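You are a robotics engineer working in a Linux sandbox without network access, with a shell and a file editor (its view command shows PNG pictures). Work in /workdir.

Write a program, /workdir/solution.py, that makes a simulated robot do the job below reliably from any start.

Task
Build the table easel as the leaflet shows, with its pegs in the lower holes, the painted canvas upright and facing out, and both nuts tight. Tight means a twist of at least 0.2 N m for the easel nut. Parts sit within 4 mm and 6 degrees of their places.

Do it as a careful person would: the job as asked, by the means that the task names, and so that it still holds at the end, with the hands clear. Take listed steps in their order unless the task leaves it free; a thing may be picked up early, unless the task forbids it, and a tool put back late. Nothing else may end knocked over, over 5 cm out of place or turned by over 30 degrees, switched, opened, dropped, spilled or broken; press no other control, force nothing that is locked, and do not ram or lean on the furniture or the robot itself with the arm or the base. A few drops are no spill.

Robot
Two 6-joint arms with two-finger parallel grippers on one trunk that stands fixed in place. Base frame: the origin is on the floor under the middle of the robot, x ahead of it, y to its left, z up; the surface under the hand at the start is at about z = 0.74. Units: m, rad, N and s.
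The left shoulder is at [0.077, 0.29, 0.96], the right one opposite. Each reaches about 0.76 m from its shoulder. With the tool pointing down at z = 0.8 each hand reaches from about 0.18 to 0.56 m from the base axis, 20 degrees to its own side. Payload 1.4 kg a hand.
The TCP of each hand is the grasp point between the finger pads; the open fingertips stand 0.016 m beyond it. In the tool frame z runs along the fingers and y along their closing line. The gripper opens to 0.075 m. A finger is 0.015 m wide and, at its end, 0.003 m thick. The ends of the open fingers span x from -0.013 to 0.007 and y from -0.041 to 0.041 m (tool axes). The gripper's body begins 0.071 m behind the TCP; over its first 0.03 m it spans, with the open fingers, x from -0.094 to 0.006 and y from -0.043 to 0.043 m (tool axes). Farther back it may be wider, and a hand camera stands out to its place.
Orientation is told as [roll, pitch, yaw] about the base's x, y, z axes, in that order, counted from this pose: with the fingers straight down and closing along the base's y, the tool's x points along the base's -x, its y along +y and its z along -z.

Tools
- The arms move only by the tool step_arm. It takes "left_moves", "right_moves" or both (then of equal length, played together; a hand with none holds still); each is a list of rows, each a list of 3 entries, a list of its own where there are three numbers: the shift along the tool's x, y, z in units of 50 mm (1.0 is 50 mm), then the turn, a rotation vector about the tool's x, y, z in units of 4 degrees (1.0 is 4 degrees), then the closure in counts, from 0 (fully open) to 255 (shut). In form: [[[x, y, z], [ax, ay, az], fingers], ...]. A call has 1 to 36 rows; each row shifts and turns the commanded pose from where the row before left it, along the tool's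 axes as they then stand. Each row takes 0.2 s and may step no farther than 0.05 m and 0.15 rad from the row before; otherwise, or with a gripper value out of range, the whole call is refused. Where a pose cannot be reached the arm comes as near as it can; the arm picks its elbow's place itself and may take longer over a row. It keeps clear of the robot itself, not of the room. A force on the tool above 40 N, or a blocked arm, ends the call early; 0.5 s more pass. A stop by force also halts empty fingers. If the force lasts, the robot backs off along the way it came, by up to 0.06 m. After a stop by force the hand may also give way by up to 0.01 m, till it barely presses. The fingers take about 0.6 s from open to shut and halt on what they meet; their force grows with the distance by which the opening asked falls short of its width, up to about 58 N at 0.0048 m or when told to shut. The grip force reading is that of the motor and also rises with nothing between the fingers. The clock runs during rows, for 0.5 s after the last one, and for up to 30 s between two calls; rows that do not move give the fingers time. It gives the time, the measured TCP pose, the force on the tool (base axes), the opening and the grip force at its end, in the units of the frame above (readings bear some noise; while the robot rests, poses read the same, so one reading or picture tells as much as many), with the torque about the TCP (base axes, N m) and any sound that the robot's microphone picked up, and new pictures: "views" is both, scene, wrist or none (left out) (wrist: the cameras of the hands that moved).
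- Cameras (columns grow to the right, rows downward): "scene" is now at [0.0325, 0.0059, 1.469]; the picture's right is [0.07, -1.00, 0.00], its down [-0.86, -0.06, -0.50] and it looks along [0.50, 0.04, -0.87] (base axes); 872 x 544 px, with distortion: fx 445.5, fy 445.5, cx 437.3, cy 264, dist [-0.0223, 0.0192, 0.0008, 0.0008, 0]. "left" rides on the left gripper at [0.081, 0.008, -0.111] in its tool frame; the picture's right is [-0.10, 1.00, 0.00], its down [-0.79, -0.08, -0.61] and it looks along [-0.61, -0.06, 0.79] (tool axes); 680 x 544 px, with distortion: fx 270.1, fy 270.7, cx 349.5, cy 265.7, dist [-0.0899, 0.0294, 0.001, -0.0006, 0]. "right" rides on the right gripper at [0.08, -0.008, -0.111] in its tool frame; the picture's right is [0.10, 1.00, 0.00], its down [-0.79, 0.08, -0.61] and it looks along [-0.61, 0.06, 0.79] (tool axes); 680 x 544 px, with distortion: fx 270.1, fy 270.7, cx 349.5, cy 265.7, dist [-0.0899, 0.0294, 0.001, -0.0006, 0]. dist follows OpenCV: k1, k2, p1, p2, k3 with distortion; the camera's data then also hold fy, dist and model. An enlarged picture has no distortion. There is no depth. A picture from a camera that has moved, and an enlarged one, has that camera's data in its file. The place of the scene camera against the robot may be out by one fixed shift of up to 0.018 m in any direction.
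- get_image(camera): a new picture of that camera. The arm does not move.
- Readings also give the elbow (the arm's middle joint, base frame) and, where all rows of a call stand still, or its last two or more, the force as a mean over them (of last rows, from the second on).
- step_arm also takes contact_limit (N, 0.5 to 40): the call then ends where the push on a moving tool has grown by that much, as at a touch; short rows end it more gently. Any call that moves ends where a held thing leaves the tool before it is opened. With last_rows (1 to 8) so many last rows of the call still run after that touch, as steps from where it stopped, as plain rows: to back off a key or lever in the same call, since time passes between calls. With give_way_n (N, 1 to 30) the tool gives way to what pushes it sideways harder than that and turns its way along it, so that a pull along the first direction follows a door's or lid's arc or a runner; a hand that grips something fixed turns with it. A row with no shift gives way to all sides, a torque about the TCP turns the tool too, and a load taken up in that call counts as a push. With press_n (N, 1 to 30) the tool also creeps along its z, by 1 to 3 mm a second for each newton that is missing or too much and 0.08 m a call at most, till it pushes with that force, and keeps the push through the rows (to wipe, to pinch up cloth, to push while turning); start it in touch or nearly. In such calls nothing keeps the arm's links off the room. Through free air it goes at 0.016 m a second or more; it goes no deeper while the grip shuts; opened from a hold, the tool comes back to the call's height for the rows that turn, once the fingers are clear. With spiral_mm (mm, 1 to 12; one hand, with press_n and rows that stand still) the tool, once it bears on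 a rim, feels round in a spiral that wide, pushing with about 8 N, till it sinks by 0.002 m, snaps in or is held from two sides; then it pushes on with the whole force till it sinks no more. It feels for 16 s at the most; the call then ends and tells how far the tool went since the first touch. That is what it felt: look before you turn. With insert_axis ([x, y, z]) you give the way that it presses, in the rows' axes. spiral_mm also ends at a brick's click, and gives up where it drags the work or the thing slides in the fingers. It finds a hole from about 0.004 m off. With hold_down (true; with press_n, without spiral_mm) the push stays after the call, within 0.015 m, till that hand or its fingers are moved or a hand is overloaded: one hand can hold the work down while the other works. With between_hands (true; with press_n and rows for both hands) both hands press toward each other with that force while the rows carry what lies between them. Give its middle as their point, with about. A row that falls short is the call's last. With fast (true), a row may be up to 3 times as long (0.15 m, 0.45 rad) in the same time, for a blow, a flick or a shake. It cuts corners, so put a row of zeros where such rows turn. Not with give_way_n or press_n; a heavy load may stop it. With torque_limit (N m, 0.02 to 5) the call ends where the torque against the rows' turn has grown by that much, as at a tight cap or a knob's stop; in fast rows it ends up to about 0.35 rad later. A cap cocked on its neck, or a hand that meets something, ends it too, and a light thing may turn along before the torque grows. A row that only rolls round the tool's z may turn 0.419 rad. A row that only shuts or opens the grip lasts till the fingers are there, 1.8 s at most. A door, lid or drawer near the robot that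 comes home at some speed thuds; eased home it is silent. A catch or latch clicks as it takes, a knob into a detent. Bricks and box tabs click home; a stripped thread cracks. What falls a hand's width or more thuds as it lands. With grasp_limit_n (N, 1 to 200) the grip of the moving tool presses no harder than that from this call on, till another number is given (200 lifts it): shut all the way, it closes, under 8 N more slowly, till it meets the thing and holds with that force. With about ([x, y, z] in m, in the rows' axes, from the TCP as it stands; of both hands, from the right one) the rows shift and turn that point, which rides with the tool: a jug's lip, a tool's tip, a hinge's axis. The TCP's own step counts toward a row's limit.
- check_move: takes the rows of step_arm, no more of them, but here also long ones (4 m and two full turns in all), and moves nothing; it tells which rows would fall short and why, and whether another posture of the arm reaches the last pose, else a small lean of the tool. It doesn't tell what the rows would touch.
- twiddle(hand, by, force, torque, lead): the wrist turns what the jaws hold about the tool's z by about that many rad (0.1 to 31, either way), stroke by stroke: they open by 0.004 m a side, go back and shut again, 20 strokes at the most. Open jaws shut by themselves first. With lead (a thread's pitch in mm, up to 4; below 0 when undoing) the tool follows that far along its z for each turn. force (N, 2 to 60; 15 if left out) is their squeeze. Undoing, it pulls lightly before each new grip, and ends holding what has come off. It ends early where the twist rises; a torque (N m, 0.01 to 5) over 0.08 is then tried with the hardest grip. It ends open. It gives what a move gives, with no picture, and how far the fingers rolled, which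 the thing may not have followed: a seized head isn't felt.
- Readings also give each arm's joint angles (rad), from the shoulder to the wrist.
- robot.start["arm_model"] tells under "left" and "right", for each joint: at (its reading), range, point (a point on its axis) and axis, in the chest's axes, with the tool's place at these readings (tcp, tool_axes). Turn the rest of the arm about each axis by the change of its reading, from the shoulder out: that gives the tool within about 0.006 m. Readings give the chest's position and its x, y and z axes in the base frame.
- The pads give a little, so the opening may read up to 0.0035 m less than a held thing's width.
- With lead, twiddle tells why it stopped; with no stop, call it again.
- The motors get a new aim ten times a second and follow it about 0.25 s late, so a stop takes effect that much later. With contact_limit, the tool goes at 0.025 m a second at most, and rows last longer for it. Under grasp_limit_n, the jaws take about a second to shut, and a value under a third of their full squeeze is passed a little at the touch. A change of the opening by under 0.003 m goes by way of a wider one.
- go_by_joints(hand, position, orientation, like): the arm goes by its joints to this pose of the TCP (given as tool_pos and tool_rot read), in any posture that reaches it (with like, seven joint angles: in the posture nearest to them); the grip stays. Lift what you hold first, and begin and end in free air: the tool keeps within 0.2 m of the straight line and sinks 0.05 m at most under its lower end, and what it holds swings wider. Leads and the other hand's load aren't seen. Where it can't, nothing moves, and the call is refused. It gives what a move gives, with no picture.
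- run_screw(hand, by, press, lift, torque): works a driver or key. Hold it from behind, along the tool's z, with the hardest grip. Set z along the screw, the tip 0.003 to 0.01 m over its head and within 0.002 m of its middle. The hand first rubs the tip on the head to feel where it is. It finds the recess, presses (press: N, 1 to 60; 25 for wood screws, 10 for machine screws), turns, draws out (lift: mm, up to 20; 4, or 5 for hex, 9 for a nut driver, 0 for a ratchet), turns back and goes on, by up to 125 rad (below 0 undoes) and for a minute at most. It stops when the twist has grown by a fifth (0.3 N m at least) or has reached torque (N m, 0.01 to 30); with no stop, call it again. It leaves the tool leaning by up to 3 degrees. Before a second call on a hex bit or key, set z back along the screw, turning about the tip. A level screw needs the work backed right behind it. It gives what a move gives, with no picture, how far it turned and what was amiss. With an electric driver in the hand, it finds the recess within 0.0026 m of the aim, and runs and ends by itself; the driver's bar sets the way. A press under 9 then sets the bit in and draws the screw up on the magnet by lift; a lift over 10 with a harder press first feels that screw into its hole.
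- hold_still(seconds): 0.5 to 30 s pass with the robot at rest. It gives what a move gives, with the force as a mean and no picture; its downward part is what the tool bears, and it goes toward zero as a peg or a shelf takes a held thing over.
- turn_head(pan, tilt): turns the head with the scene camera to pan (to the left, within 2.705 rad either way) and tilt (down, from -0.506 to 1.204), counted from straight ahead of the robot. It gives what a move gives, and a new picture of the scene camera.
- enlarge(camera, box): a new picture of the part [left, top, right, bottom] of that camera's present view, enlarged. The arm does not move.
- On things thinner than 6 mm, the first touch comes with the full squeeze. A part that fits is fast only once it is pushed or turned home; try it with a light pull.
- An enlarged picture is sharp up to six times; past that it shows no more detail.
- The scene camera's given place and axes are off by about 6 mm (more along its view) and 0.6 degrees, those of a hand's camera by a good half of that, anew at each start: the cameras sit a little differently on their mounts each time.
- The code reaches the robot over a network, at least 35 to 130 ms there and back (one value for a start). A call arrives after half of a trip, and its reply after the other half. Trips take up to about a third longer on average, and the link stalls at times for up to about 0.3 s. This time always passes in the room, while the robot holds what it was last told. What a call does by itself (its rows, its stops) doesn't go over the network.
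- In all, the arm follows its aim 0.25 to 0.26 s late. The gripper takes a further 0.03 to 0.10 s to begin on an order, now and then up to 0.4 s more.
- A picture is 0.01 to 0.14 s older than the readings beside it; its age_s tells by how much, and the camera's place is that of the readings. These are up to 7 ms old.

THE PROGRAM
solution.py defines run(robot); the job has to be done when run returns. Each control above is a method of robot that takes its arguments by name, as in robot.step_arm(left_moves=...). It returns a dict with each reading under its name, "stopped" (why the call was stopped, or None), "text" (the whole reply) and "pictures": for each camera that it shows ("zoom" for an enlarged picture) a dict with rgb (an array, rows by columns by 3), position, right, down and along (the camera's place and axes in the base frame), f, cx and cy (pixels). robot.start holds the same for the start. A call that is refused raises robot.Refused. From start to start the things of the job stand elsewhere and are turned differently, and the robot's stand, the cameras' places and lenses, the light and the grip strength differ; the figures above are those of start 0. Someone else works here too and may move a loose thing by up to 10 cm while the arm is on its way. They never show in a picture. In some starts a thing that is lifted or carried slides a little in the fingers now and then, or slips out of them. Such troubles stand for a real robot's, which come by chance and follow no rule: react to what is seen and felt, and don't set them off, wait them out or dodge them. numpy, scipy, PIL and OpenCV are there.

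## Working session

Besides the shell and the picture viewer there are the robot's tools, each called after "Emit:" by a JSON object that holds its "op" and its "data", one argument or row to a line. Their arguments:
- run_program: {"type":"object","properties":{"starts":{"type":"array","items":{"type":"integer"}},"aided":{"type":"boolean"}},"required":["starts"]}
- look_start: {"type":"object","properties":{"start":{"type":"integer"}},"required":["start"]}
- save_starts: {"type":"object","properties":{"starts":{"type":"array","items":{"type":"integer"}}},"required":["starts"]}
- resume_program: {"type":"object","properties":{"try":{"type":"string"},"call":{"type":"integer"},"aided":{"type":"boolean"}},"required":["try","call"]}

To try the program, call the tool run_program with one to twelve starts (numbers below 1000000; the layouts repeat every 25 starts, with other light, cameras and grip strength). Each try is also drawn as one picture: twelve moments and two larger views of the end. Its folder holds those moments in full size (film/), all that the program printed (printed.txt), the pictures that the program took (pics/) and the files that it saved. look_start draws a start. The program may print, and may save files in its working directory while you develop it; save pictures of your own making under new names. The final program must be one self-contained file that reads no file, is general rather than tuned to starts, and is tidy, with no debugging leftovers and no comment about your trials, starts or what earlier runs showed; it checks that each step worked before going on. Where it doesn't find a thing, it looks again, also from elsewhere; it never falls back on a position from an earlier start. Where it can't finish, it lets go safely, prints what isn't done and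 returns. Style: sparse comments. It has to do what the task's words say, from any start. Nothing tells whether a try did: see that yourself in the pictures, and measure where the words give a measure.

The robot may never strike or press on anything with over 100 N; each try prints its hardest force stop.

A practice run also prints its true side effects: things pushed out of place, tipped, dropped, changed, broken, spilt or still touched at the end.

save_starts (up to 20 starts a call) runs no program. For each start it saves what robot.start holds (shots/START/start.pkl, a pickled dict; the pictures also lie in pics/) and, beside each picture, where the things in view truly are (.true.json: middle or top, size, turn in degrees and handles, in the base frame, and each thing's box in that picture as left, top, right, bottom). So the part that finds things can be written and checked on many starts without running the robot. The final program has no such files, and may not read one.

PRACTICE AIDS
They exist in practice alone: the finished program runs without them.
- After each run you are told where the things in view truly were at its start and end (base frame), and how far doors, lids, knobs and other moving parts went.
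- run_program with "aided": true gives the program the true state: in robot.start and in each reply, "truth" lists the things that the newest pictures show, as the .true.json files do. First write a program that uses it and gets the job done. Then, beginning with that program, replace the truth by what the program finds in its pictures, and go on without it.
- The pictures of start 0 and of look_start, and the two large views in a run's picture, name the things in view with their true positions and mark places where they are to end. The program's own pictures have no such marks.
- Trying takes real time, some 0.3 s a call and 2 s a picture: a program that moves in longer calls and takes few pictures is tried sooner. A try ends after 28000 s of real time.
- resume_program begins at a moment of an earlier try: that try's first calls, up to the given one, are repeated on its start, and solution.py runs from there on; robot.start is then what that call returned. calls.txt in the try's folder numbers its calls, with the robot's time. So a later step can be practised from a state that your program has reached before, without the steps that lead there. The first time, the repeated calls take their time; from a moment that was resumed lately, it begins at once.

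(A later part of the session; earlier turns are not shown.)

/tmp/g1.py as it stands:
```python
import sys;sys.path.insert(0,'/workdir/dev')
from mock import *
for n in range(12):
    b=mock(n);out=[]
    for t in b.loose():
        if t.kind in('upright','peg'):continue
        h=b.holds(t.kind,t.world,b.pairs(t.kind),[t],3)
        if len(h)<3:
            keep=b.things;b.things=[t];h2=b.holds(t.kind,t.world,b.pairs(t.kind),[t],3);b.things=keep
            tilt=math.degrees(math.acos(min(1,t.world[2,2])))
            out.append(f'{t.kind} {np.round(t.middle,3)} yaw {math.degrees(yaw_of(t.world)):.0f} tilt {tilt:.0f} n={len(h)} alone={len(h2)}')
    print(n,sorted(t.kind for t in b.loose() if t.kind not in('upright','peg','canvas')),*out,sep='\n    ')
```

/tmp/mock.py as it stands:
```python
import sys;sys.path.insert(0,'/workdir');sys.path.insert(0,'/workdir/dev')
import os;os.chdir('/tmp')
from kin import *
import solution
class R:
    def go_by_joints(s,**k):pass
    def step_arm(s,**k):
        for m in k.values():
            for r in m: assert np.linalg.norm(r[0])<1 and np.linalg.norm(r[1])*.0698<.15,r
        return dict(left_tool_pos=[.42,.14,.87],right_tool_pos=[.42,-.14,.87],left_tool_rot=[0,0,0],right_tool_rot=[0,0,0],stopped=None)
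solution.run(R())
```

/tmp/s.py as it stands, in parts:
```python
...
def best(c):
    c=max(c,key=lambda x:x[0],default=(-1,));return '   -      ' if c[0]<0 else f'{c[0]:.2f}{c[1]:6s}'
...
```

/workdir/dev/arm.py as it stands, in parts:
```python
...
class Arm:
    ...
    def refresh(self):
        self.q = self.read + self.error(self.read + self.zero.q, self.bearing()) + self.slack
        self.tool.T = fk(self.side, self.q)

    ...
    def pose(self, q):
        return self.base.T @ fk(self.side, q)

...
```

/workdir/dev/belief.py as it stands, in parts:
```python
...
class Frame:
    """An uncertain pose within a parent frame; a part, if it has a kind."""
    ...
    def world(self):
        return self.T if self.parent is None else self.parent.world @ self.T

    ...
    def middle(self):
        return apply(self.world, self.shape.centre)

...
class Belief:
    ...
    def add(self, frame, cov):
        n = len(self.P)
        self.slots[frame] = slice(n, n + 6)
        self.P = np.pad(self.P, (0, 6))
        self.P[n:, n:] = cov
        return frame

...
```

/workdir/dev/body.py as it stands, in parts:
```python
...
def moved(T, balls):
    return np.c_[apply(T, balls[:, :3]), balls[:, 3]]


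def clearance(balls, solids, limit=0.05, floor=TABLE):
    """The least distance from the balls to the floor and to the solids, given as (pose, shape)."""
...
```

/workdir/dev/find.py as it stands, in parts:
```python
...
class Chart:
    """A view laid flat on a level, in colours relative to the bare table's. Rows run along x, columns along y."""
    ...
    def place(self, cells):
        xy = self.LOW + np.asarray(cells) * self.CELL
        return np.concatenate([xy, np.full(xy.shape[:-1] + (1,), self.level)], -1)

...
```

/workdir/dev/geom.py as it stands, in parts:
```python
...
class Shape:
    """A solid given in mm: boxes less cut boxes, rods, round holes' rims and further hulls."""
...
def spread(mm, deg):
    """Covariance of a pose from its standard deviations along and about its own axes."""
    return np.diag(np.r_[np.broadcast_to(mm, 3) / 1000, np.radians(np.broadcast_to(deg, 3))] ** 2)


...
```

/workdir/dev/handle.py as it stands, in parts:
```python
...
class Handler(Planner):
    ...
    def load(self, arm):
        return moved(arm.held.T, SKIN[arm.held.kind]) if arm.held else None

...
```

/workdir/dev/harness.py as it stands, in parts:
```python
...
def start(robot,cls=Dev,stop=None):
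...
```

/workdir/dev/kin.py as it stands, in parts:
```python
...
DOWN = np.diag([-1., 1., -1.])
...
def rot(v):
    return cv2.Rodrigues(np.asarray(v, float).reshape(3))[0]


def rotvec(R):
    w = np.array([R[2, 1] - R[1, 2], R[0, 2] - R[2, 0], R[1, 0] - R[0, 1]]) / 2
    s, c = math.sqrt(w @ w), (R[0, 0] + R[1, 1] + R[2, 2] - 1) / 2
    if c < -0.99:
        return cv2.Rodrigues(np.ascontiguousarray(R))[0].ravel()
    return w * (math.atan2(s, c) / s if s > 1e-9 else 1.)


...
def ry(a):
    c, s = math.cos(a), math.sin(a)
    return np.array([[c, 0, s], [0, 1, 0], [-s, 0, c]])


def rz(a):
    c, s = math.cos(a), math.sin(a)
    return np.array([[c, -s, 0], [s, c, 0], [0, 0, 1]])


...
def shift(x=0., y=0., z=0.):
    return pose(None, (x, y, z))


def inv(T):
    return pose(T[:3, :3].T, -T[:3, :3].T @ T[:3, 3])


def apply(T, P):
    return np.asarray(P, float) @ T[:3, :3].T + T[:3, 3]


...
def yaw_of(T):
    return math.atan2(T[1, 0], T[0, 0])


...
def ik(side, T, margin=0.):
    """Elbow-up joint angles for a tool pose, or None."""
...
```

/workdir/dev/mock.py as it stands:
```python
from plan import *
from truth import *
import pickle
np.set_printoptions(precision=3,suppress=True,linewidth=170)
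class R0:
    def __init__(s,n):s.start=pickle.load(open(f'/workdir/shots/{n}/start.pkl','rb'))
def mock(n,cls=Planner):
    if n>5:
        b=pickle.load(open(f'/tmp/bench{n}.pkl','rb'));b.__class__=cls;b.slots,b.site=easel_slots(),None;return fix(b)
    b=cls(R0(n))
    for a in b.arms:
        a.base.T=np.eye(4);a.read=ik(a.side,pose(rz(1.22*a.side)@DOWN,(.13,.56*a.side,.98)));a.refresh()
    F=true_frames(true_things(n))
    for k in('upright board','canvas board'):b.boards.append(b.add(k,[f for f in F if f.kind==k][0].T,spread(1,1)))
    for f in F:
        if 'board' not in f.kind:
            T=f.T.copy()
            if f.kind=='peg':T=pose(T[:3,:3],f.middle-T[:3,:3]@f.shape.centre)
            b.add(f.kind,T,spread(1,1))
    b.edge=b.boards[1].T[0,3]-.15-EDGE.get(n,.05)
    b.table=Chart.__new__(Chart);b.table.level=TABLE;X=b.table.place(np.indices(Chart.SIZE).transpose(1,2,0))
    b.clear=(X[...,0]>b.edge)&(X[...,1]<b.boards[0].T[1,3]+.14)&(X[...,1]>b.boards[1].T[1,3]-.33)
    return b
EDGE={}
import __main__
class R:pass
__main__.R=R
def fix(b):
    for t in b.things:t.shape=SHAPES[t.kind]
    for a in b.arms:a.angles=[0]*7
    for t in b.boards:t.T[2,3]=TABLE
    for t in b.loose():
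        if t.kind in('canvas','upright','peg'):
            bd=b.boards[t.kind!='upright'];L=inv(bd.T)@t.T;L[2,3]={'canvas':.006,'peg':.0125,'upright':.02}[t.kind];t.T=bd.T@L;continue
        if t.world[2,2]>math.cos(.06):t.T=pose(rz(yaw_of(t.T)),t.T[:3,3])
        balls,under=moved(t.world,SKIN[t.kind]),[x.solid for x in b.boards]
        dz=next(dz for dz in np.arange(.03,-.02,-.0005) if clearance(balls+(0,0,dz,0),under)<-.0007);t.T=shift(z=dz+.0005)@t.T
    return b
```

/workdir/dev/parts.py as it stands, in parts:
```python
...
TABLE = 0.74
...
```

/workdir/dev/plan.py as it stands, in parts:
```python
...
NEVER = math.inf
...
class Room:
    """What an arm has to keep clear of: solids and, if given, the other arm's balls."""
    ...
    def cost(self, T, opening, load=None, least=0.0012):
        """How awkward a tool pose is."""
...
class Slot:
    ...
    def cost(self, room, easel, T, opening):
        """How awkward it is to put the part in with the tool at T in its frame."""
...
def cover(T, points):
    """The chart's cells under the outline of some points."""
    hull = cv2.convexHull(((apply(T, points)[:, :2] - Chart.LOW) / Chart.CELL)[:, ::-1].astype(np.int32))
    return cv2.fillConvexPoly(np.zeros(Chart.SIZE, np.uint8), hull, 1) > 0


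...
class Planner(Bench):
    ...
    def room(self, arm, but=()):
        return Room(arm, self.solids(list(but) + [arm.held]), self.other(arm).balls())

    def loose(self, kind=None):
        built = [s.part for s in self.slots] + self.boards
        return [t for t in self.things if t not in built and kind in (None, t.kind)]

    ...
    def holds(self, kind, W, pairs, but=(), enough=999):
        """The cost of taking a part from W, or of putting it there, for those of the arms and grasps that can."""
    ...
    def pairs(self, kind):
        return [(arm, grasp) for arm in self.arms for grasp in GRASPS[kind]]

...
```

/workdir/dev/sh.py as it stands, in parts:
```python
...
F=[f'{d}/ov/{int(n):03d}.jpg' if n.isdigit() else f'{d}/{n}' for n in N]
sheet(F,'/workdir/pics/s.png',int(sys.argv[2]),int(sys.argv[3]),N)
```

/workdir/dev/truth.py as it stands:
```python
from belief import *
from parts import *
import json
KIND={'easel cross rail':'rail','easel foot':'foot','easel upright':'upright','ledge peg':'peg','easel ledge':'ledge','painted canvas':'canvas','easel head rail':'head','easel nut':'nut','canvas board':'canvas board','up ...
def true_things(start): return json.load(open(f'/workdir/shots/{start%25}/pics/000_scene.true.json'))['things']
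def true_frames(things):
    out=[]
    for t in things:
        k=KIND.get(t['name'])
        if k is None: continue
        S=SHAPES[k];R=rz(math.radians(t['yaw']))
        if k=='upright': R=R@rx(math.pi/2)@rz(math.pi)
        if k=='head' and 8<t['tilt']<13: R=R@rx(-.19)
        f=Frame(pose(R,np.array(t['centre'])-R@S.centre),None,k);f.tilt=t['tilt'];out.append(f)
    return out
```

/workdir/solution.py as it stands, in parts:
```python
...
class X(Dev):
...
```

```bash
cd /workdir/dev; export OMP_NUM_THREADS=1 OPENBLAS_NUM_THREADS=1; cat > /tmp/g2.py <<'E'
import sys;sys.path.insert(0,'/workdir/dev')
from mock import *
b=mock(0);arm=b.arms[0];room=Room(arm,[])
for op in (0,.055):
  for roll in (0,30,60,90,112,-30,-60,-90,-112):
    res=[]
    for tilt in range(30,80,4):
        R=ry(-math.radians(tilt))@rz(math.radians(roll))@DOWN
        ok=[r for r in np.arange(.5,.8,.005) if room.cost(pose(R,np.array([.06+r,.3,.756])-R@(-.003,0,.016)),op)<NEVER]
        if ok:res.append((round(max(ok),3),tilt))
    print(op,roll,max(res) if res else None)
# maps
ims=[]
for n in (0,1,2,3,6,7,10,11,9):
    b=mock(n);im=np.full(Chart.SIZE+(3,),255,np.uint8);im[~b.clear]=200
    for t in b.things:
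        for h in t.shape.hulls:im[cover(t.world,h)]={'nut':(0,200,255),'canvas':(255,0,0),'peg':(0,200,255),'rail':(0,0,220),'head':(0,150,0),'ledge':(200,0,200),'foot':(40,90,160)}.get(t.kind,(120,120,120) if 'board' in t.kind and h[:,2].max()<.007 else (60,60,60))
    for s in (1,-1):
        for r in (.6,.7):cv2.circle(im,(int((.3*s+.76)/.002),int((.06-.12)/.002)),int(r/.002),(0,0,0),1)
    im=np.ascontiguousarray(im[::-1,::-1][40:,40:-80]);cv2.putText(im,str(n),(5,30),0,1,(0,0,0),2);ims.append(im)
cv2.imwrite('/workdir/pics/s.png',cv2.resize(np.vstack([np.hstack(ims[k:k+3]) for k in (0,3,6)]),None,fx=.8,fy=.8,interpolation=cv2.INTER_AREA))
E
python /tmp/g2.py
```

```text
0 0 (np.float64(0.715), 54)
0 30 (np.float64(0.715), 54)
0 60 (np.float64(0.75), 66)
0 90 (np.float64(0.755), 66)
0 112 (np.float64(0.74), 54)
0 -30 (np.float64(0.715), 54)
0 -60 (np.float64(0.75), 66)
0 -90 (np.float64(0.755), 66)
0 -112 (np.float64(0.74), 54)
0.055 0 (np.float64(0.715), 54)
0.055 30 (np.float64(0.69), 46)
0.055 60 (np.float64(0.64), 30)
0.055 90 None
0.055 112 None
0.055 -30 (np.float64(0.69), 46)
0.055 -60 (np.float64(0.64), 30)
0.055 -90 None
0.055 -112 NoneTraceback (most recent call last):
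  File "/tmp/g2.py", line 15, in <module>
    b=mock(n);im=np.full(Chart.SIZE+(3,),255,np.uint8);im[~b.clear]=200
  File "/workdir/dev/mock.py", line 9, in mock
    b=pickle.load(open(f'/tmp/bench{n}.pkl','rb'));b.__class__=cls;b.slots,b.site=easel_slots(),None;return fix(b)
_pickle.UnpicklingError: NEWOBJ class argument must be a type, not numpy.ndarray
```

View /workdir/pics/s.png

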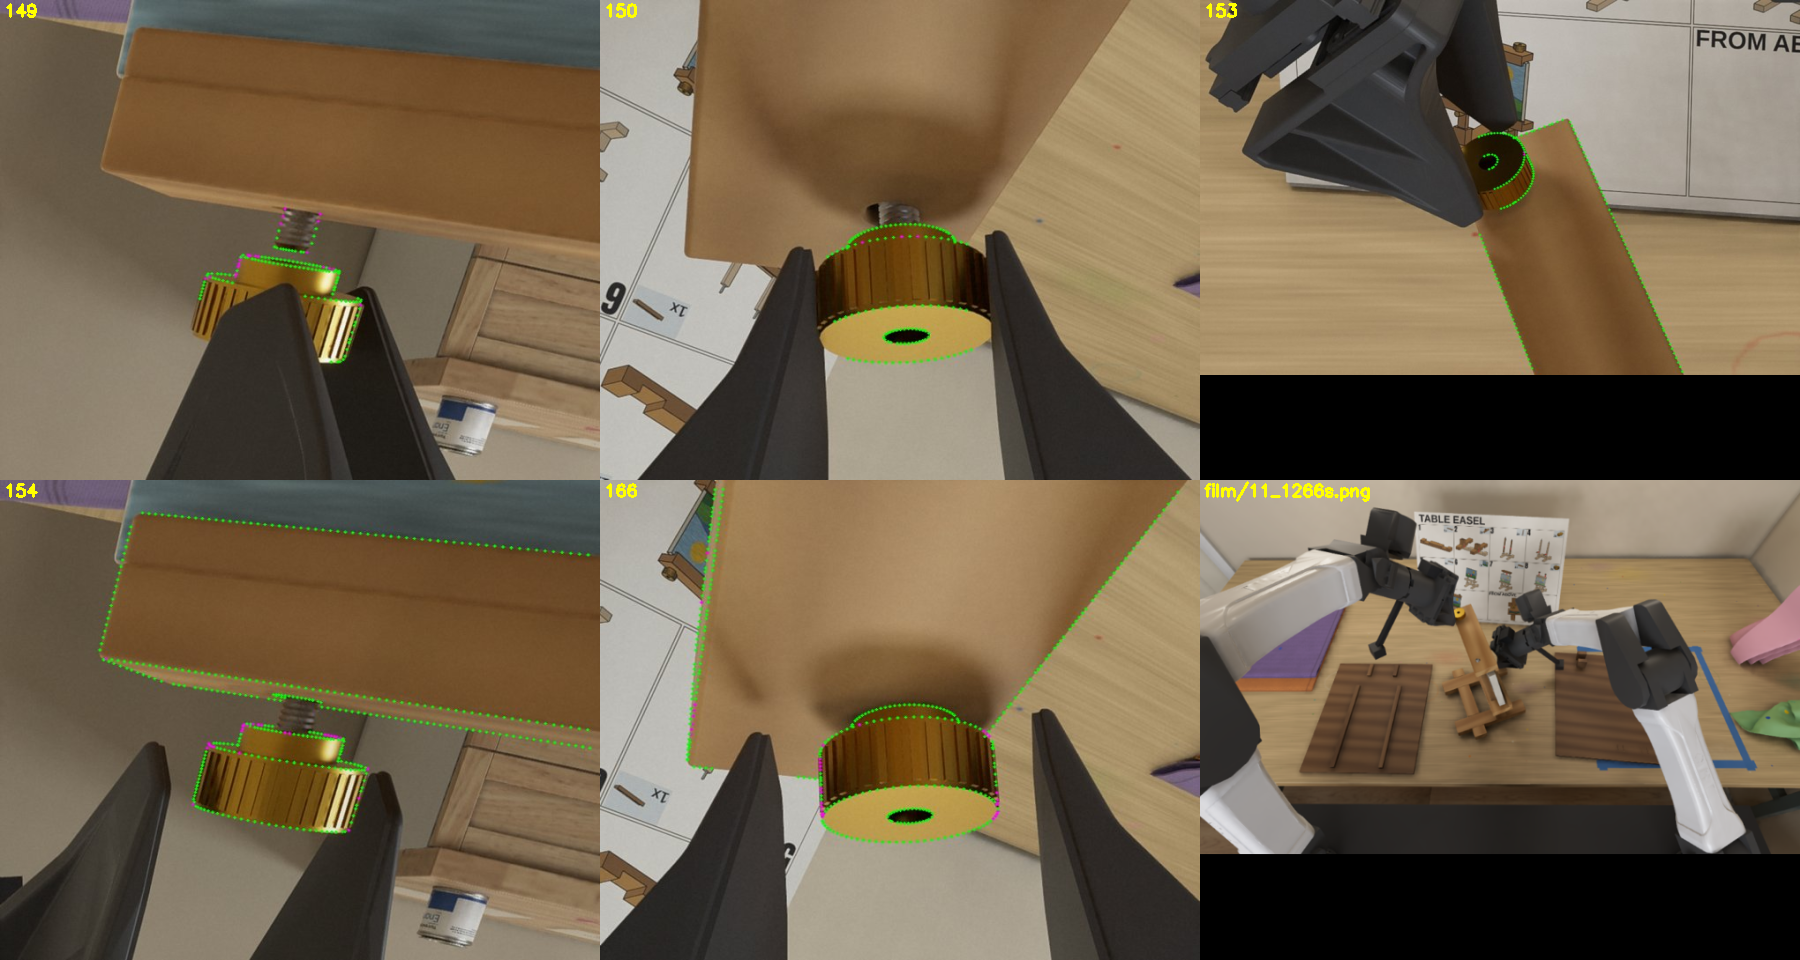

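```bash
cd /workdir/dev; export OMP_NUM_THREADS=1 OPENBLAS_NUM_THREADS=1; python - <<'E'
s=open('/tmp/g2.py').read()
a=s.index('b=mock(0)');b=s.index('# maps')
open('/tmp/g2.py','w').write(s[:a]+s[b:])
E
python /tmp/g2.py
```

```text
(no output)
```

View /workdir/pics/s.png

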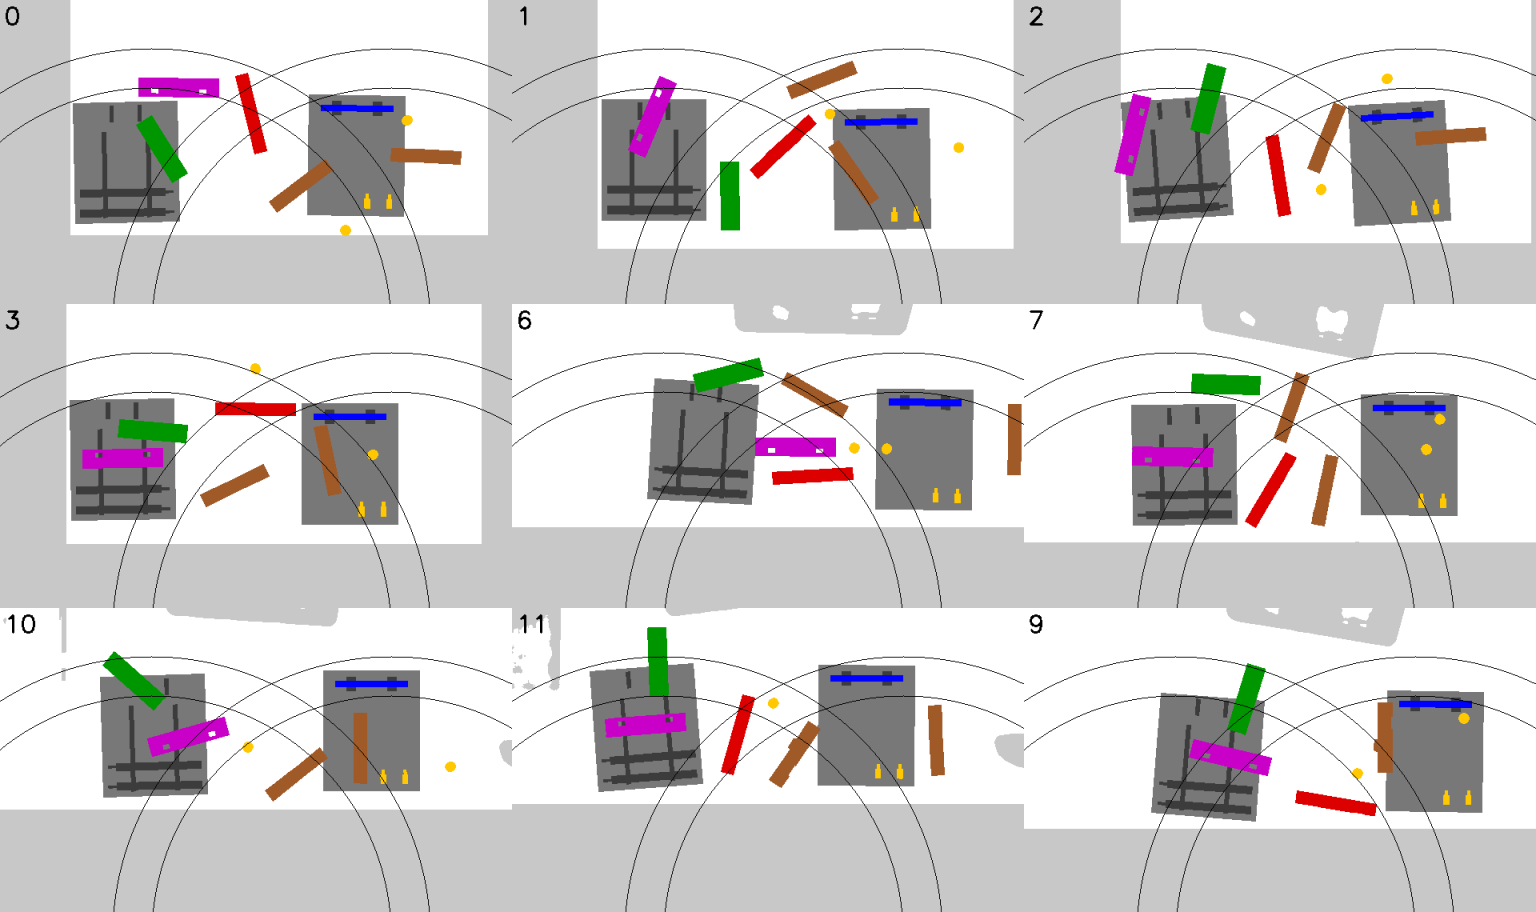

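Emit:
{"op": "save_starts", "data": {
  "starts": [12,13,14,15,16,17,18,19,20,21,22,23,24]
}}

```text
shots/12: start.pkl, pics/000_scene.true.json, pics/000_right.true.json, pics/000_left.true.json
shots/13: start.pkl, pics/000_scene.true.json, pics/000_right.true.json, pics/000_left.true.json
shots/14: start.pkl, pics/000_scene.true.json, pics/000_right.true.json, pics/000_left.true.json
shots/15: start.pkl, pics/000_scene.true.json, pics/000_right.true.json, pics/000_left.true.json
shots/16: start.pkl, pics/000_scene.true.json, pics/000_right.true.json, pics/000_left.true.json
shots/17: start.pkl, pics/000_scene.true.json, pics/000_right.true.json, pics/000_left.true.json
shots/18: start.pkl, pics/000_scene.true.json, pics/000_right.true.json, pics/000_left.true.json
shots/19: start.pkl, pics/000_scene.true.json, pics/000_right.true.json, pics/000_left.true.json
shots/20: start.pkl, pics/000_scene.true.json, pics/000_right.true.json, pics/000_left.true.json
shots/21: start.pkl, pics/000_scene.true.json, pics/000_right.true.json, pics/000_left.true.json
shots/22: start.pkl, pics/000_scene.true.json, pics/000_right.true.json, pics/000_left.true.json
shots/23: start.pkl, pics/000_scene.true.json, pics/000_right.true.json, pics/000_left.true.json
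shots/24: start.pkl, pics/000_scene.true.json, pics/000_right.true.json, pics/000_left.true.json
```

```bash
cd /workdir/dev; export OMP_NUM_THREADS=1 OPENBLAS_NUM_THREADS=1; ls /workdir/shots; python - <<'E'
import json,glob,collections
for n in range(25):
    fs=glob.glob(f'/workdir/shots/{n}/pics/*.true.json')
    if not fs:print(n,'none');continue
    T={}
    for f in fs:
        for t in json.load(open(f))['things']:T[(t['name'],tuple(t['centre']))]=t
    c=collections.Counter(k[0] for k in T)
    want={'easel cross rail':1,'easel foot':2,'easel upright':2,'ledge peg':2,'easel ledge':1,'painted canvas':1,'easel head rail':1,'easel nut':2,'canvas board':1,'upright board':1}
    print(n,{k:v-c[k] for k,v in want.items() if c[k]!=v},[(t['name'][6:],round(t['tilt'])) for t in T.values() if t.get('tilt',0)>13.5 and 'upright' not in t['name'] and 'peg' not in t['name']])
E
```

```text
0
1
10
11
12
13
14
15
16
17
18
19
2
20
21
22
23
24
3
4
5
6
7
8
9
0 {} [('nut', 41)]
1 {} [('ledge', 15), ('nut', 29)]
2 {} []
3 {} []
4 {} [('head rail', 16)]
5 {} []
6 {'canvas board': 1} []
7 {} []
8 {} []
9 {} [('foot', 18)]
10 {'canvas board': 1} []
11 {'easel nut': 1, 'canvas board': 1} []
12 {} []
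13 {} []
14 {} []
15 {} []
16 {} []
17 {} []
18 {} []
19 {} []
20 {'easel nut': 1} []
21 {} [('nut', 38)]
22 {'easel nut': 1} []
23 {} []
24 {} []
```

```bash
cd /workdir/dev; export OMP_NUM_THREADS=1 OPENBLAS_NUM_THREADS=1; python - <<'E'
import json
print(json.load(open('/workdir/shots/21/pics/000_scene.true.json'))['things'][:2])
s=open('truth.py').read()
s=s.replace("def true_things(start): return json.load(open(f'/workdir/shots/{start%25}/pics/000_scene.true.json'))['things']",
"def true_things(start): return list({(t['name'],tuple(t['centre'])):t for c in ('scene','left','right') for t in json.load(open(f'/workdir/shots/{start%25}/pics/000_{c}.true.json'))['things']}.values())")
open('truth.py','w').write(s)
open('mock.py','w').write('''from plan import *
from truth import *
import pickle
np.set_printoptions(precision=3,suppress=True,linewidth=170)
class R0:
    def __init__(s,n):s.start=pickle.load(open(f'/workdir/shots/{n}/start.pkl','rb'))
def mock(n,cls=Planner):
    b=cls(R0(n))
    for a in b.arms:
        a.base.T=np.eye(4);a.read=ik(a.side,pose(rz(1.22*a.side)@DOWN,(.13,.56*a.side,.98)));a.refresh()
    F=true_frames(true_things(n))
    if not [f for f in F if f.kind=='canvas board']:F.append(Frame([f for f in F if f.kind=='canvas'][0].T@inv(mm(0,118,6)),None,'canvas board'))
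    for k in('upright board','canvas board'):b.boards.append(b.add(k,[f for f in F if f.kind==k][0].T,spread(1,1)));b.boards[-1].T[2,3]=TABLE
    for f in F:
        if 'board' not in f.kind:
            T=f.T.copy()
            if f.kind=='peg':T=pose(T[:3,:3],f.middle-T[:3,:3]@f.shape.centre)
            t=b.add(f.kind,T,spread(1,1))
            if f.kind in('rail','foot','ledge','head','nut') and f.tilt>.7:
                c=t.middle;R0_=rz(yaw_of(T));best=None
                for a in np.radians(np.arange(0,360,10)):
                    R=rot(np.array([math.cos(a),math.sin(a),0])*math.radians(f.tilt))@R0_;W=pose(R,c-R@t.shape.centre)
                    g=clearance(moved(W,SKIN[f.kind]),[x.solid for x in b.boards])
                    if best is None or g>best[0]:best=(g,W)
                t.T=shift(z=max(0,-best[0]-.0007))@best[1]
    b.edge=min(b.boards[1].T[0,3]-.15,b.boards[0].T[0,3]-.15)-.04
    b.table=Chart.__new__(Chart);b.table.level=TABLE;X=b.table.place(np.indices(Chart.SIZE).transpose(1,2,0))
    b.clear=(X[...,0]>b.edge)&(X[...,1]<b.boards[0].T[1,3]+.16)&(X[...,1]>b.boards[1].T[1,3]-.3)
    L=[t for t in true_things(n) if 'leaflet' in t['name']]
    if L:x,y=np.array(L[0]['centre'][:2])*1e3;b.fixtures.append((SAME,Shape([(x-55,x+150,y-170,y+170,740,1030)])))
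    return b
def draw(b,name='',extra=()):
    im=np.full(Chart.SIZE+(3,),255,np.uint8);im[~b.clear]=200
    for T,s in b.fixtures[1:]:im[cover(T,s.points)]=(170,220,170)
    for t in b.things:
        for h in t.shape.hulls:im[cover(t.world,h)]={'nut':(0,200,255),'canvas':(255,0,0),'peg':(0,200,255),'rail':(0,0,220),'head':(0,150,0),'ledge':(200,0,200),'foot':(40,90,160)}.get(t.kind,(120,120,120) if 'board' in t.kind and h[:,2].max()<.007 else (60,60,60))
    for W,s in extra:cv2.drawContours(im,cv2.findContours(cover(W,s.points).astype(np.uint8),0,1)[0],-1,(0,0,0),1)
    for s in (1,-1):
        for r in (.6,.7):cv2.circle(im,(int((.3*s+.76)/.002),int((.06-.12)/.002)),int(r/.002),(0,0,0),1)
    im=np.ascontiguousarray(im[::-1,::-1][50:-40,70:-80]);cv2.putText(im,str(name),(5,30),0,1,(0,0,0),2);return im
def sheet(ims,cols,f=.6):
    ims=ims+[ims[0]*0]*(-len(ims)%cols)
    cv2.imwrite('/workdir/pics/s.png',cv2.resize(np.vstack([np.hstack(ims[k:k+cols]) for k in range(0,len(ims),cols)]),None,fx=f,fy=f,interpolation=cv2.INTER_AREA))
''')
open('/tmp/g1.py','w').write('''import sys;sys.path.insert(0,'/workdir/dev')
from mock import *
ims=[]
for n in range(25):
    b=mock(n);out=[];ex=[]
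    for t in b.loose():
        if t.kind in('upright','peg'):continue
        h=b.holds(t.kind,t.world,b.pairs(t.kind),[t],2)
        if len(h)<2:
            keep=b.things;b.things=[t]+b.boards;h2=b.holds(t.kind,t.world,b.pairs(t.kind),[t],2);b.things=keep
            tilt=math.degrees(math.acos(min(1,t.world[2,2])));r=min(np.hypot(t.middle[0]-.06,t.middle[1]-s) for s in(.3,-.3))
            out.append(f'{t.kind} r{r:.2f} t{tilt:.0f} n{len(h)}/{len(h2)}');ex.append((t.world,Shape([np.r_[t.shape.low*1e3-8,t.shape.high*1e3+8][[0,3,1,4,2,5]]])))
    print(n,out);ims.append(draw(b,n,ex))
sheet(ims,5,.62)
''')
E
python /tmp/g1.py
```

```text
[{'name': 'easel cross rail', 'centre': [0.627, -0.021, 0.749], 'size': [0.2, 0.03, 0.018], 'yaw': -27.0, 'tilt': 0, 'foot_top_z': [0.74, 0.758], 'box': [395, 156, 450, 237]}, {'name': 'easel foot', 'centre': [0.431, -0.173, 0.772], 'size': [0.032, 0.175, 0.052], 'yaw': 160.0, 'tilt': 4, 'foot_top_z': [0.74, 0.804], 'box': [466, 250, 568, 294]}]
0 ['ledge r0.60 t0 n0/0']
1 ['foot r0.65 t0 n0/0', 'nut r0.57 t29 n1/2']
2 ['nut r0.63 t0 n0/2']
3 ['rail r0.61 t0 n0/0', 'nut r0.71 t0 n0/0']
4 ['head r0.52 t16 n1/1']
5 []
6 ['head r0.67 t12 n0/0']
7 ['head r0.63 t11 n0/0']
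8 []
9 ['foot r0.64 t0 n0/0']
10 ['rail r0.73 t0 n0/0']
11 []
12 []
13 ['ledge r0.62 t0 n0/0']
14 ['nut r0.61 t0 n0/2']
15 []
16 []
17 ['foot r0.63 t0 n0/0']
18 []
19 []
20 []
21 []
22 []
23 []
24 ['nut r0.63 t0 n0/2']
```

View /workdir/pics/s.png

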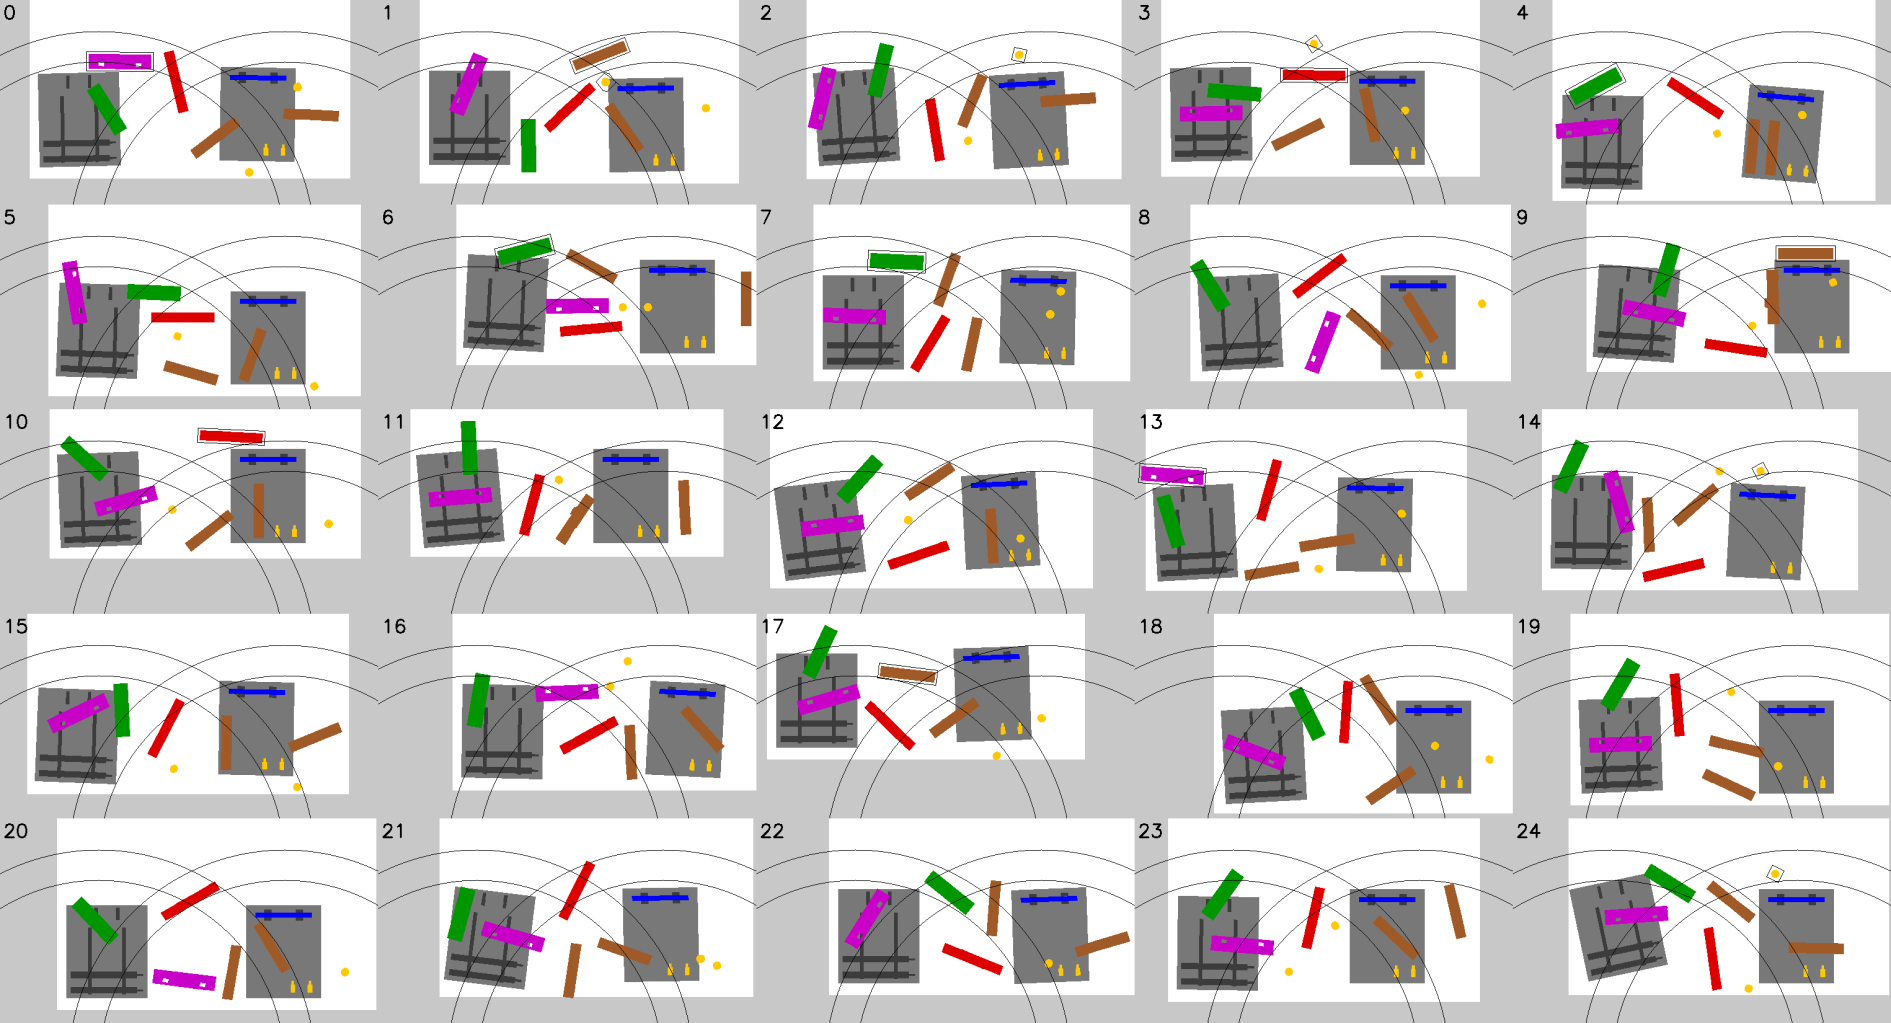

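```bash
cd /workdir/dev; export OMP_NUM_THREADS=1 OPENBLAS_NUM_THREADS=1; cat > /tmp/g3.py <<'E'
import sys;sys.path.insert(0,'/workdir/dev')
from mock import *
import collections
R=collections.defaultdict(list)
for n in range(25):
    F=true_frames(true_things(n));B={f.kind:f for f in F if 'board' in f.kind}
    for f in F:
        bd={'canvas':'canvas board','peg':'canvas board','upright':'upright board'}.get(f.kind)
        if bd in B:
            L=inv(B[bd].T)@f.T;c=apply(inv(B[bd].T),f.middle)*1e3
            R[f.kind,round(c[0]/40),round(c[1]/40)].append(np.r_[c,np.degrees(rotvec(L[:3,:3])),f.tilt])
    print(n,np.round([B[k].T[0,3] for k in B],2),np.round([B[k].T[1,3] for k in B],2),[round(math.degrees(yaw_of(B[k].T))) for k in B],[t['centre'] for t in true_things(n) if 'leaf' in t['name']],end=' | ' if n%2==0 else '\n')
print()
for k,v in R.items():print(k,len(v),np.round(np.min(v,0)),np.round(np.max(v,0)))
E
python /tmp/g3.py; python - <<'E'
import cv2,numpy as np
ims=[cv2.resize(cv2.imread(f'/workdir/shots/{n}/pics/000_scene.png'),None,fx=.55,fy=.55,interpolation=cv2.INTER_AREA) for n in range(12,25)]
ims+= [ims[0]*0]*3
cv2.imwrite('/workdir/pics/s.png',np.vstack([np.hstack(ims[k:k+4]) for k in range(0,16,4)]))
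E
```

```text
0 [0.49 0.47] [-0.21  0.36] [-91, -89] [] | 1 [0.46 0.48] [-0.24  0.32] [-89, -90] []
2 [0.47 0.48] [-0.26  0.3 ] [-87, -86] [] | 3 [0.49 0.48] [ 0.37 -0.2 ] [-89, -90] []
4 [0.43 0.4 ] [-0.25  0.33] [-95, -91] [] | 5 [0.43 0.45] [-0.24  0.3 ] [-90, -92] []
6 [0.54] [0.21] [-93] [] | 7 [0.5  0.48] [-0.29  0.28] [-91, -90] []
8 [0.48 0.48] [-0.3   0.28] [-90, -87] [] | 9 [0.53 0.51] [-0.34  0.22] [-90, -94] []
10 [0.57] [0.3] [-88] [] | 11 [0.57] [0.36] [-85] []
12 [0.5  0.47] [-0.17  0.42] [-87, -83] [] | 13 [0.46 0.49] [ 0.42 -0.15] [-87, -91] []
14 [0.46 0.5 ] [-0.2   0.36] [-93, -91] [] | 15 [0.49 0.47] [-0.21  0.37] [-91, -92] []
16 [0.49 0.48] [-0.37  0.22] [-93, -91] [] | 17 [0.6  0.58] [-0.14  0.42] [-88, -90] []
18 [0.43 0.4 ] [-0.34  0.2 ] [-90, -87] [] | 19 [0.43 0.44] [-0.3   0.27] [-90, -88] []
20 [0.43 0.43] [ 0.28 -0.3 ] [-90, -90] [] | 21 [0.48 0.47] [-0.29  0.26] [-89, -97] []
22 [0.48 0.48] [-0.33  0.22] [-88, -90] [] | 23 [0.46 0.48] [ 0.35 -0.2 ] [-91, -90] []
24 [0.48 0.51] [-0.3   0.28] [-90, -78] [] | 
('upright', 0, -3) 25 [  -1. -125.   20.  -69.   69.  -69.   90.] [   1. -125.   20.  -69.   69.  -69.   90.]
('peg', 1, -3) 22 [  28. -114.   12.    0.    0.    0.   90.] [  31. -112.   12.    0.    0.    0.   90.]
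('upright', 0, -2) 25 [ -1. -76.  20. -69.  69. -69.  90.] [  1. -75.  20. -69.  69. -69.  90.]
('peg', 2, -3) 22 [  83. -114.   12.    0.    0.    0.   90.] [  85. -112.   12.    0.    0.    0.   90.]
('canvas', 0, 3) 22 [ -0. 117.  70.   0.   0.   0.   0.] [  1. 118.  70.   0.   0.   0.   0.]
```

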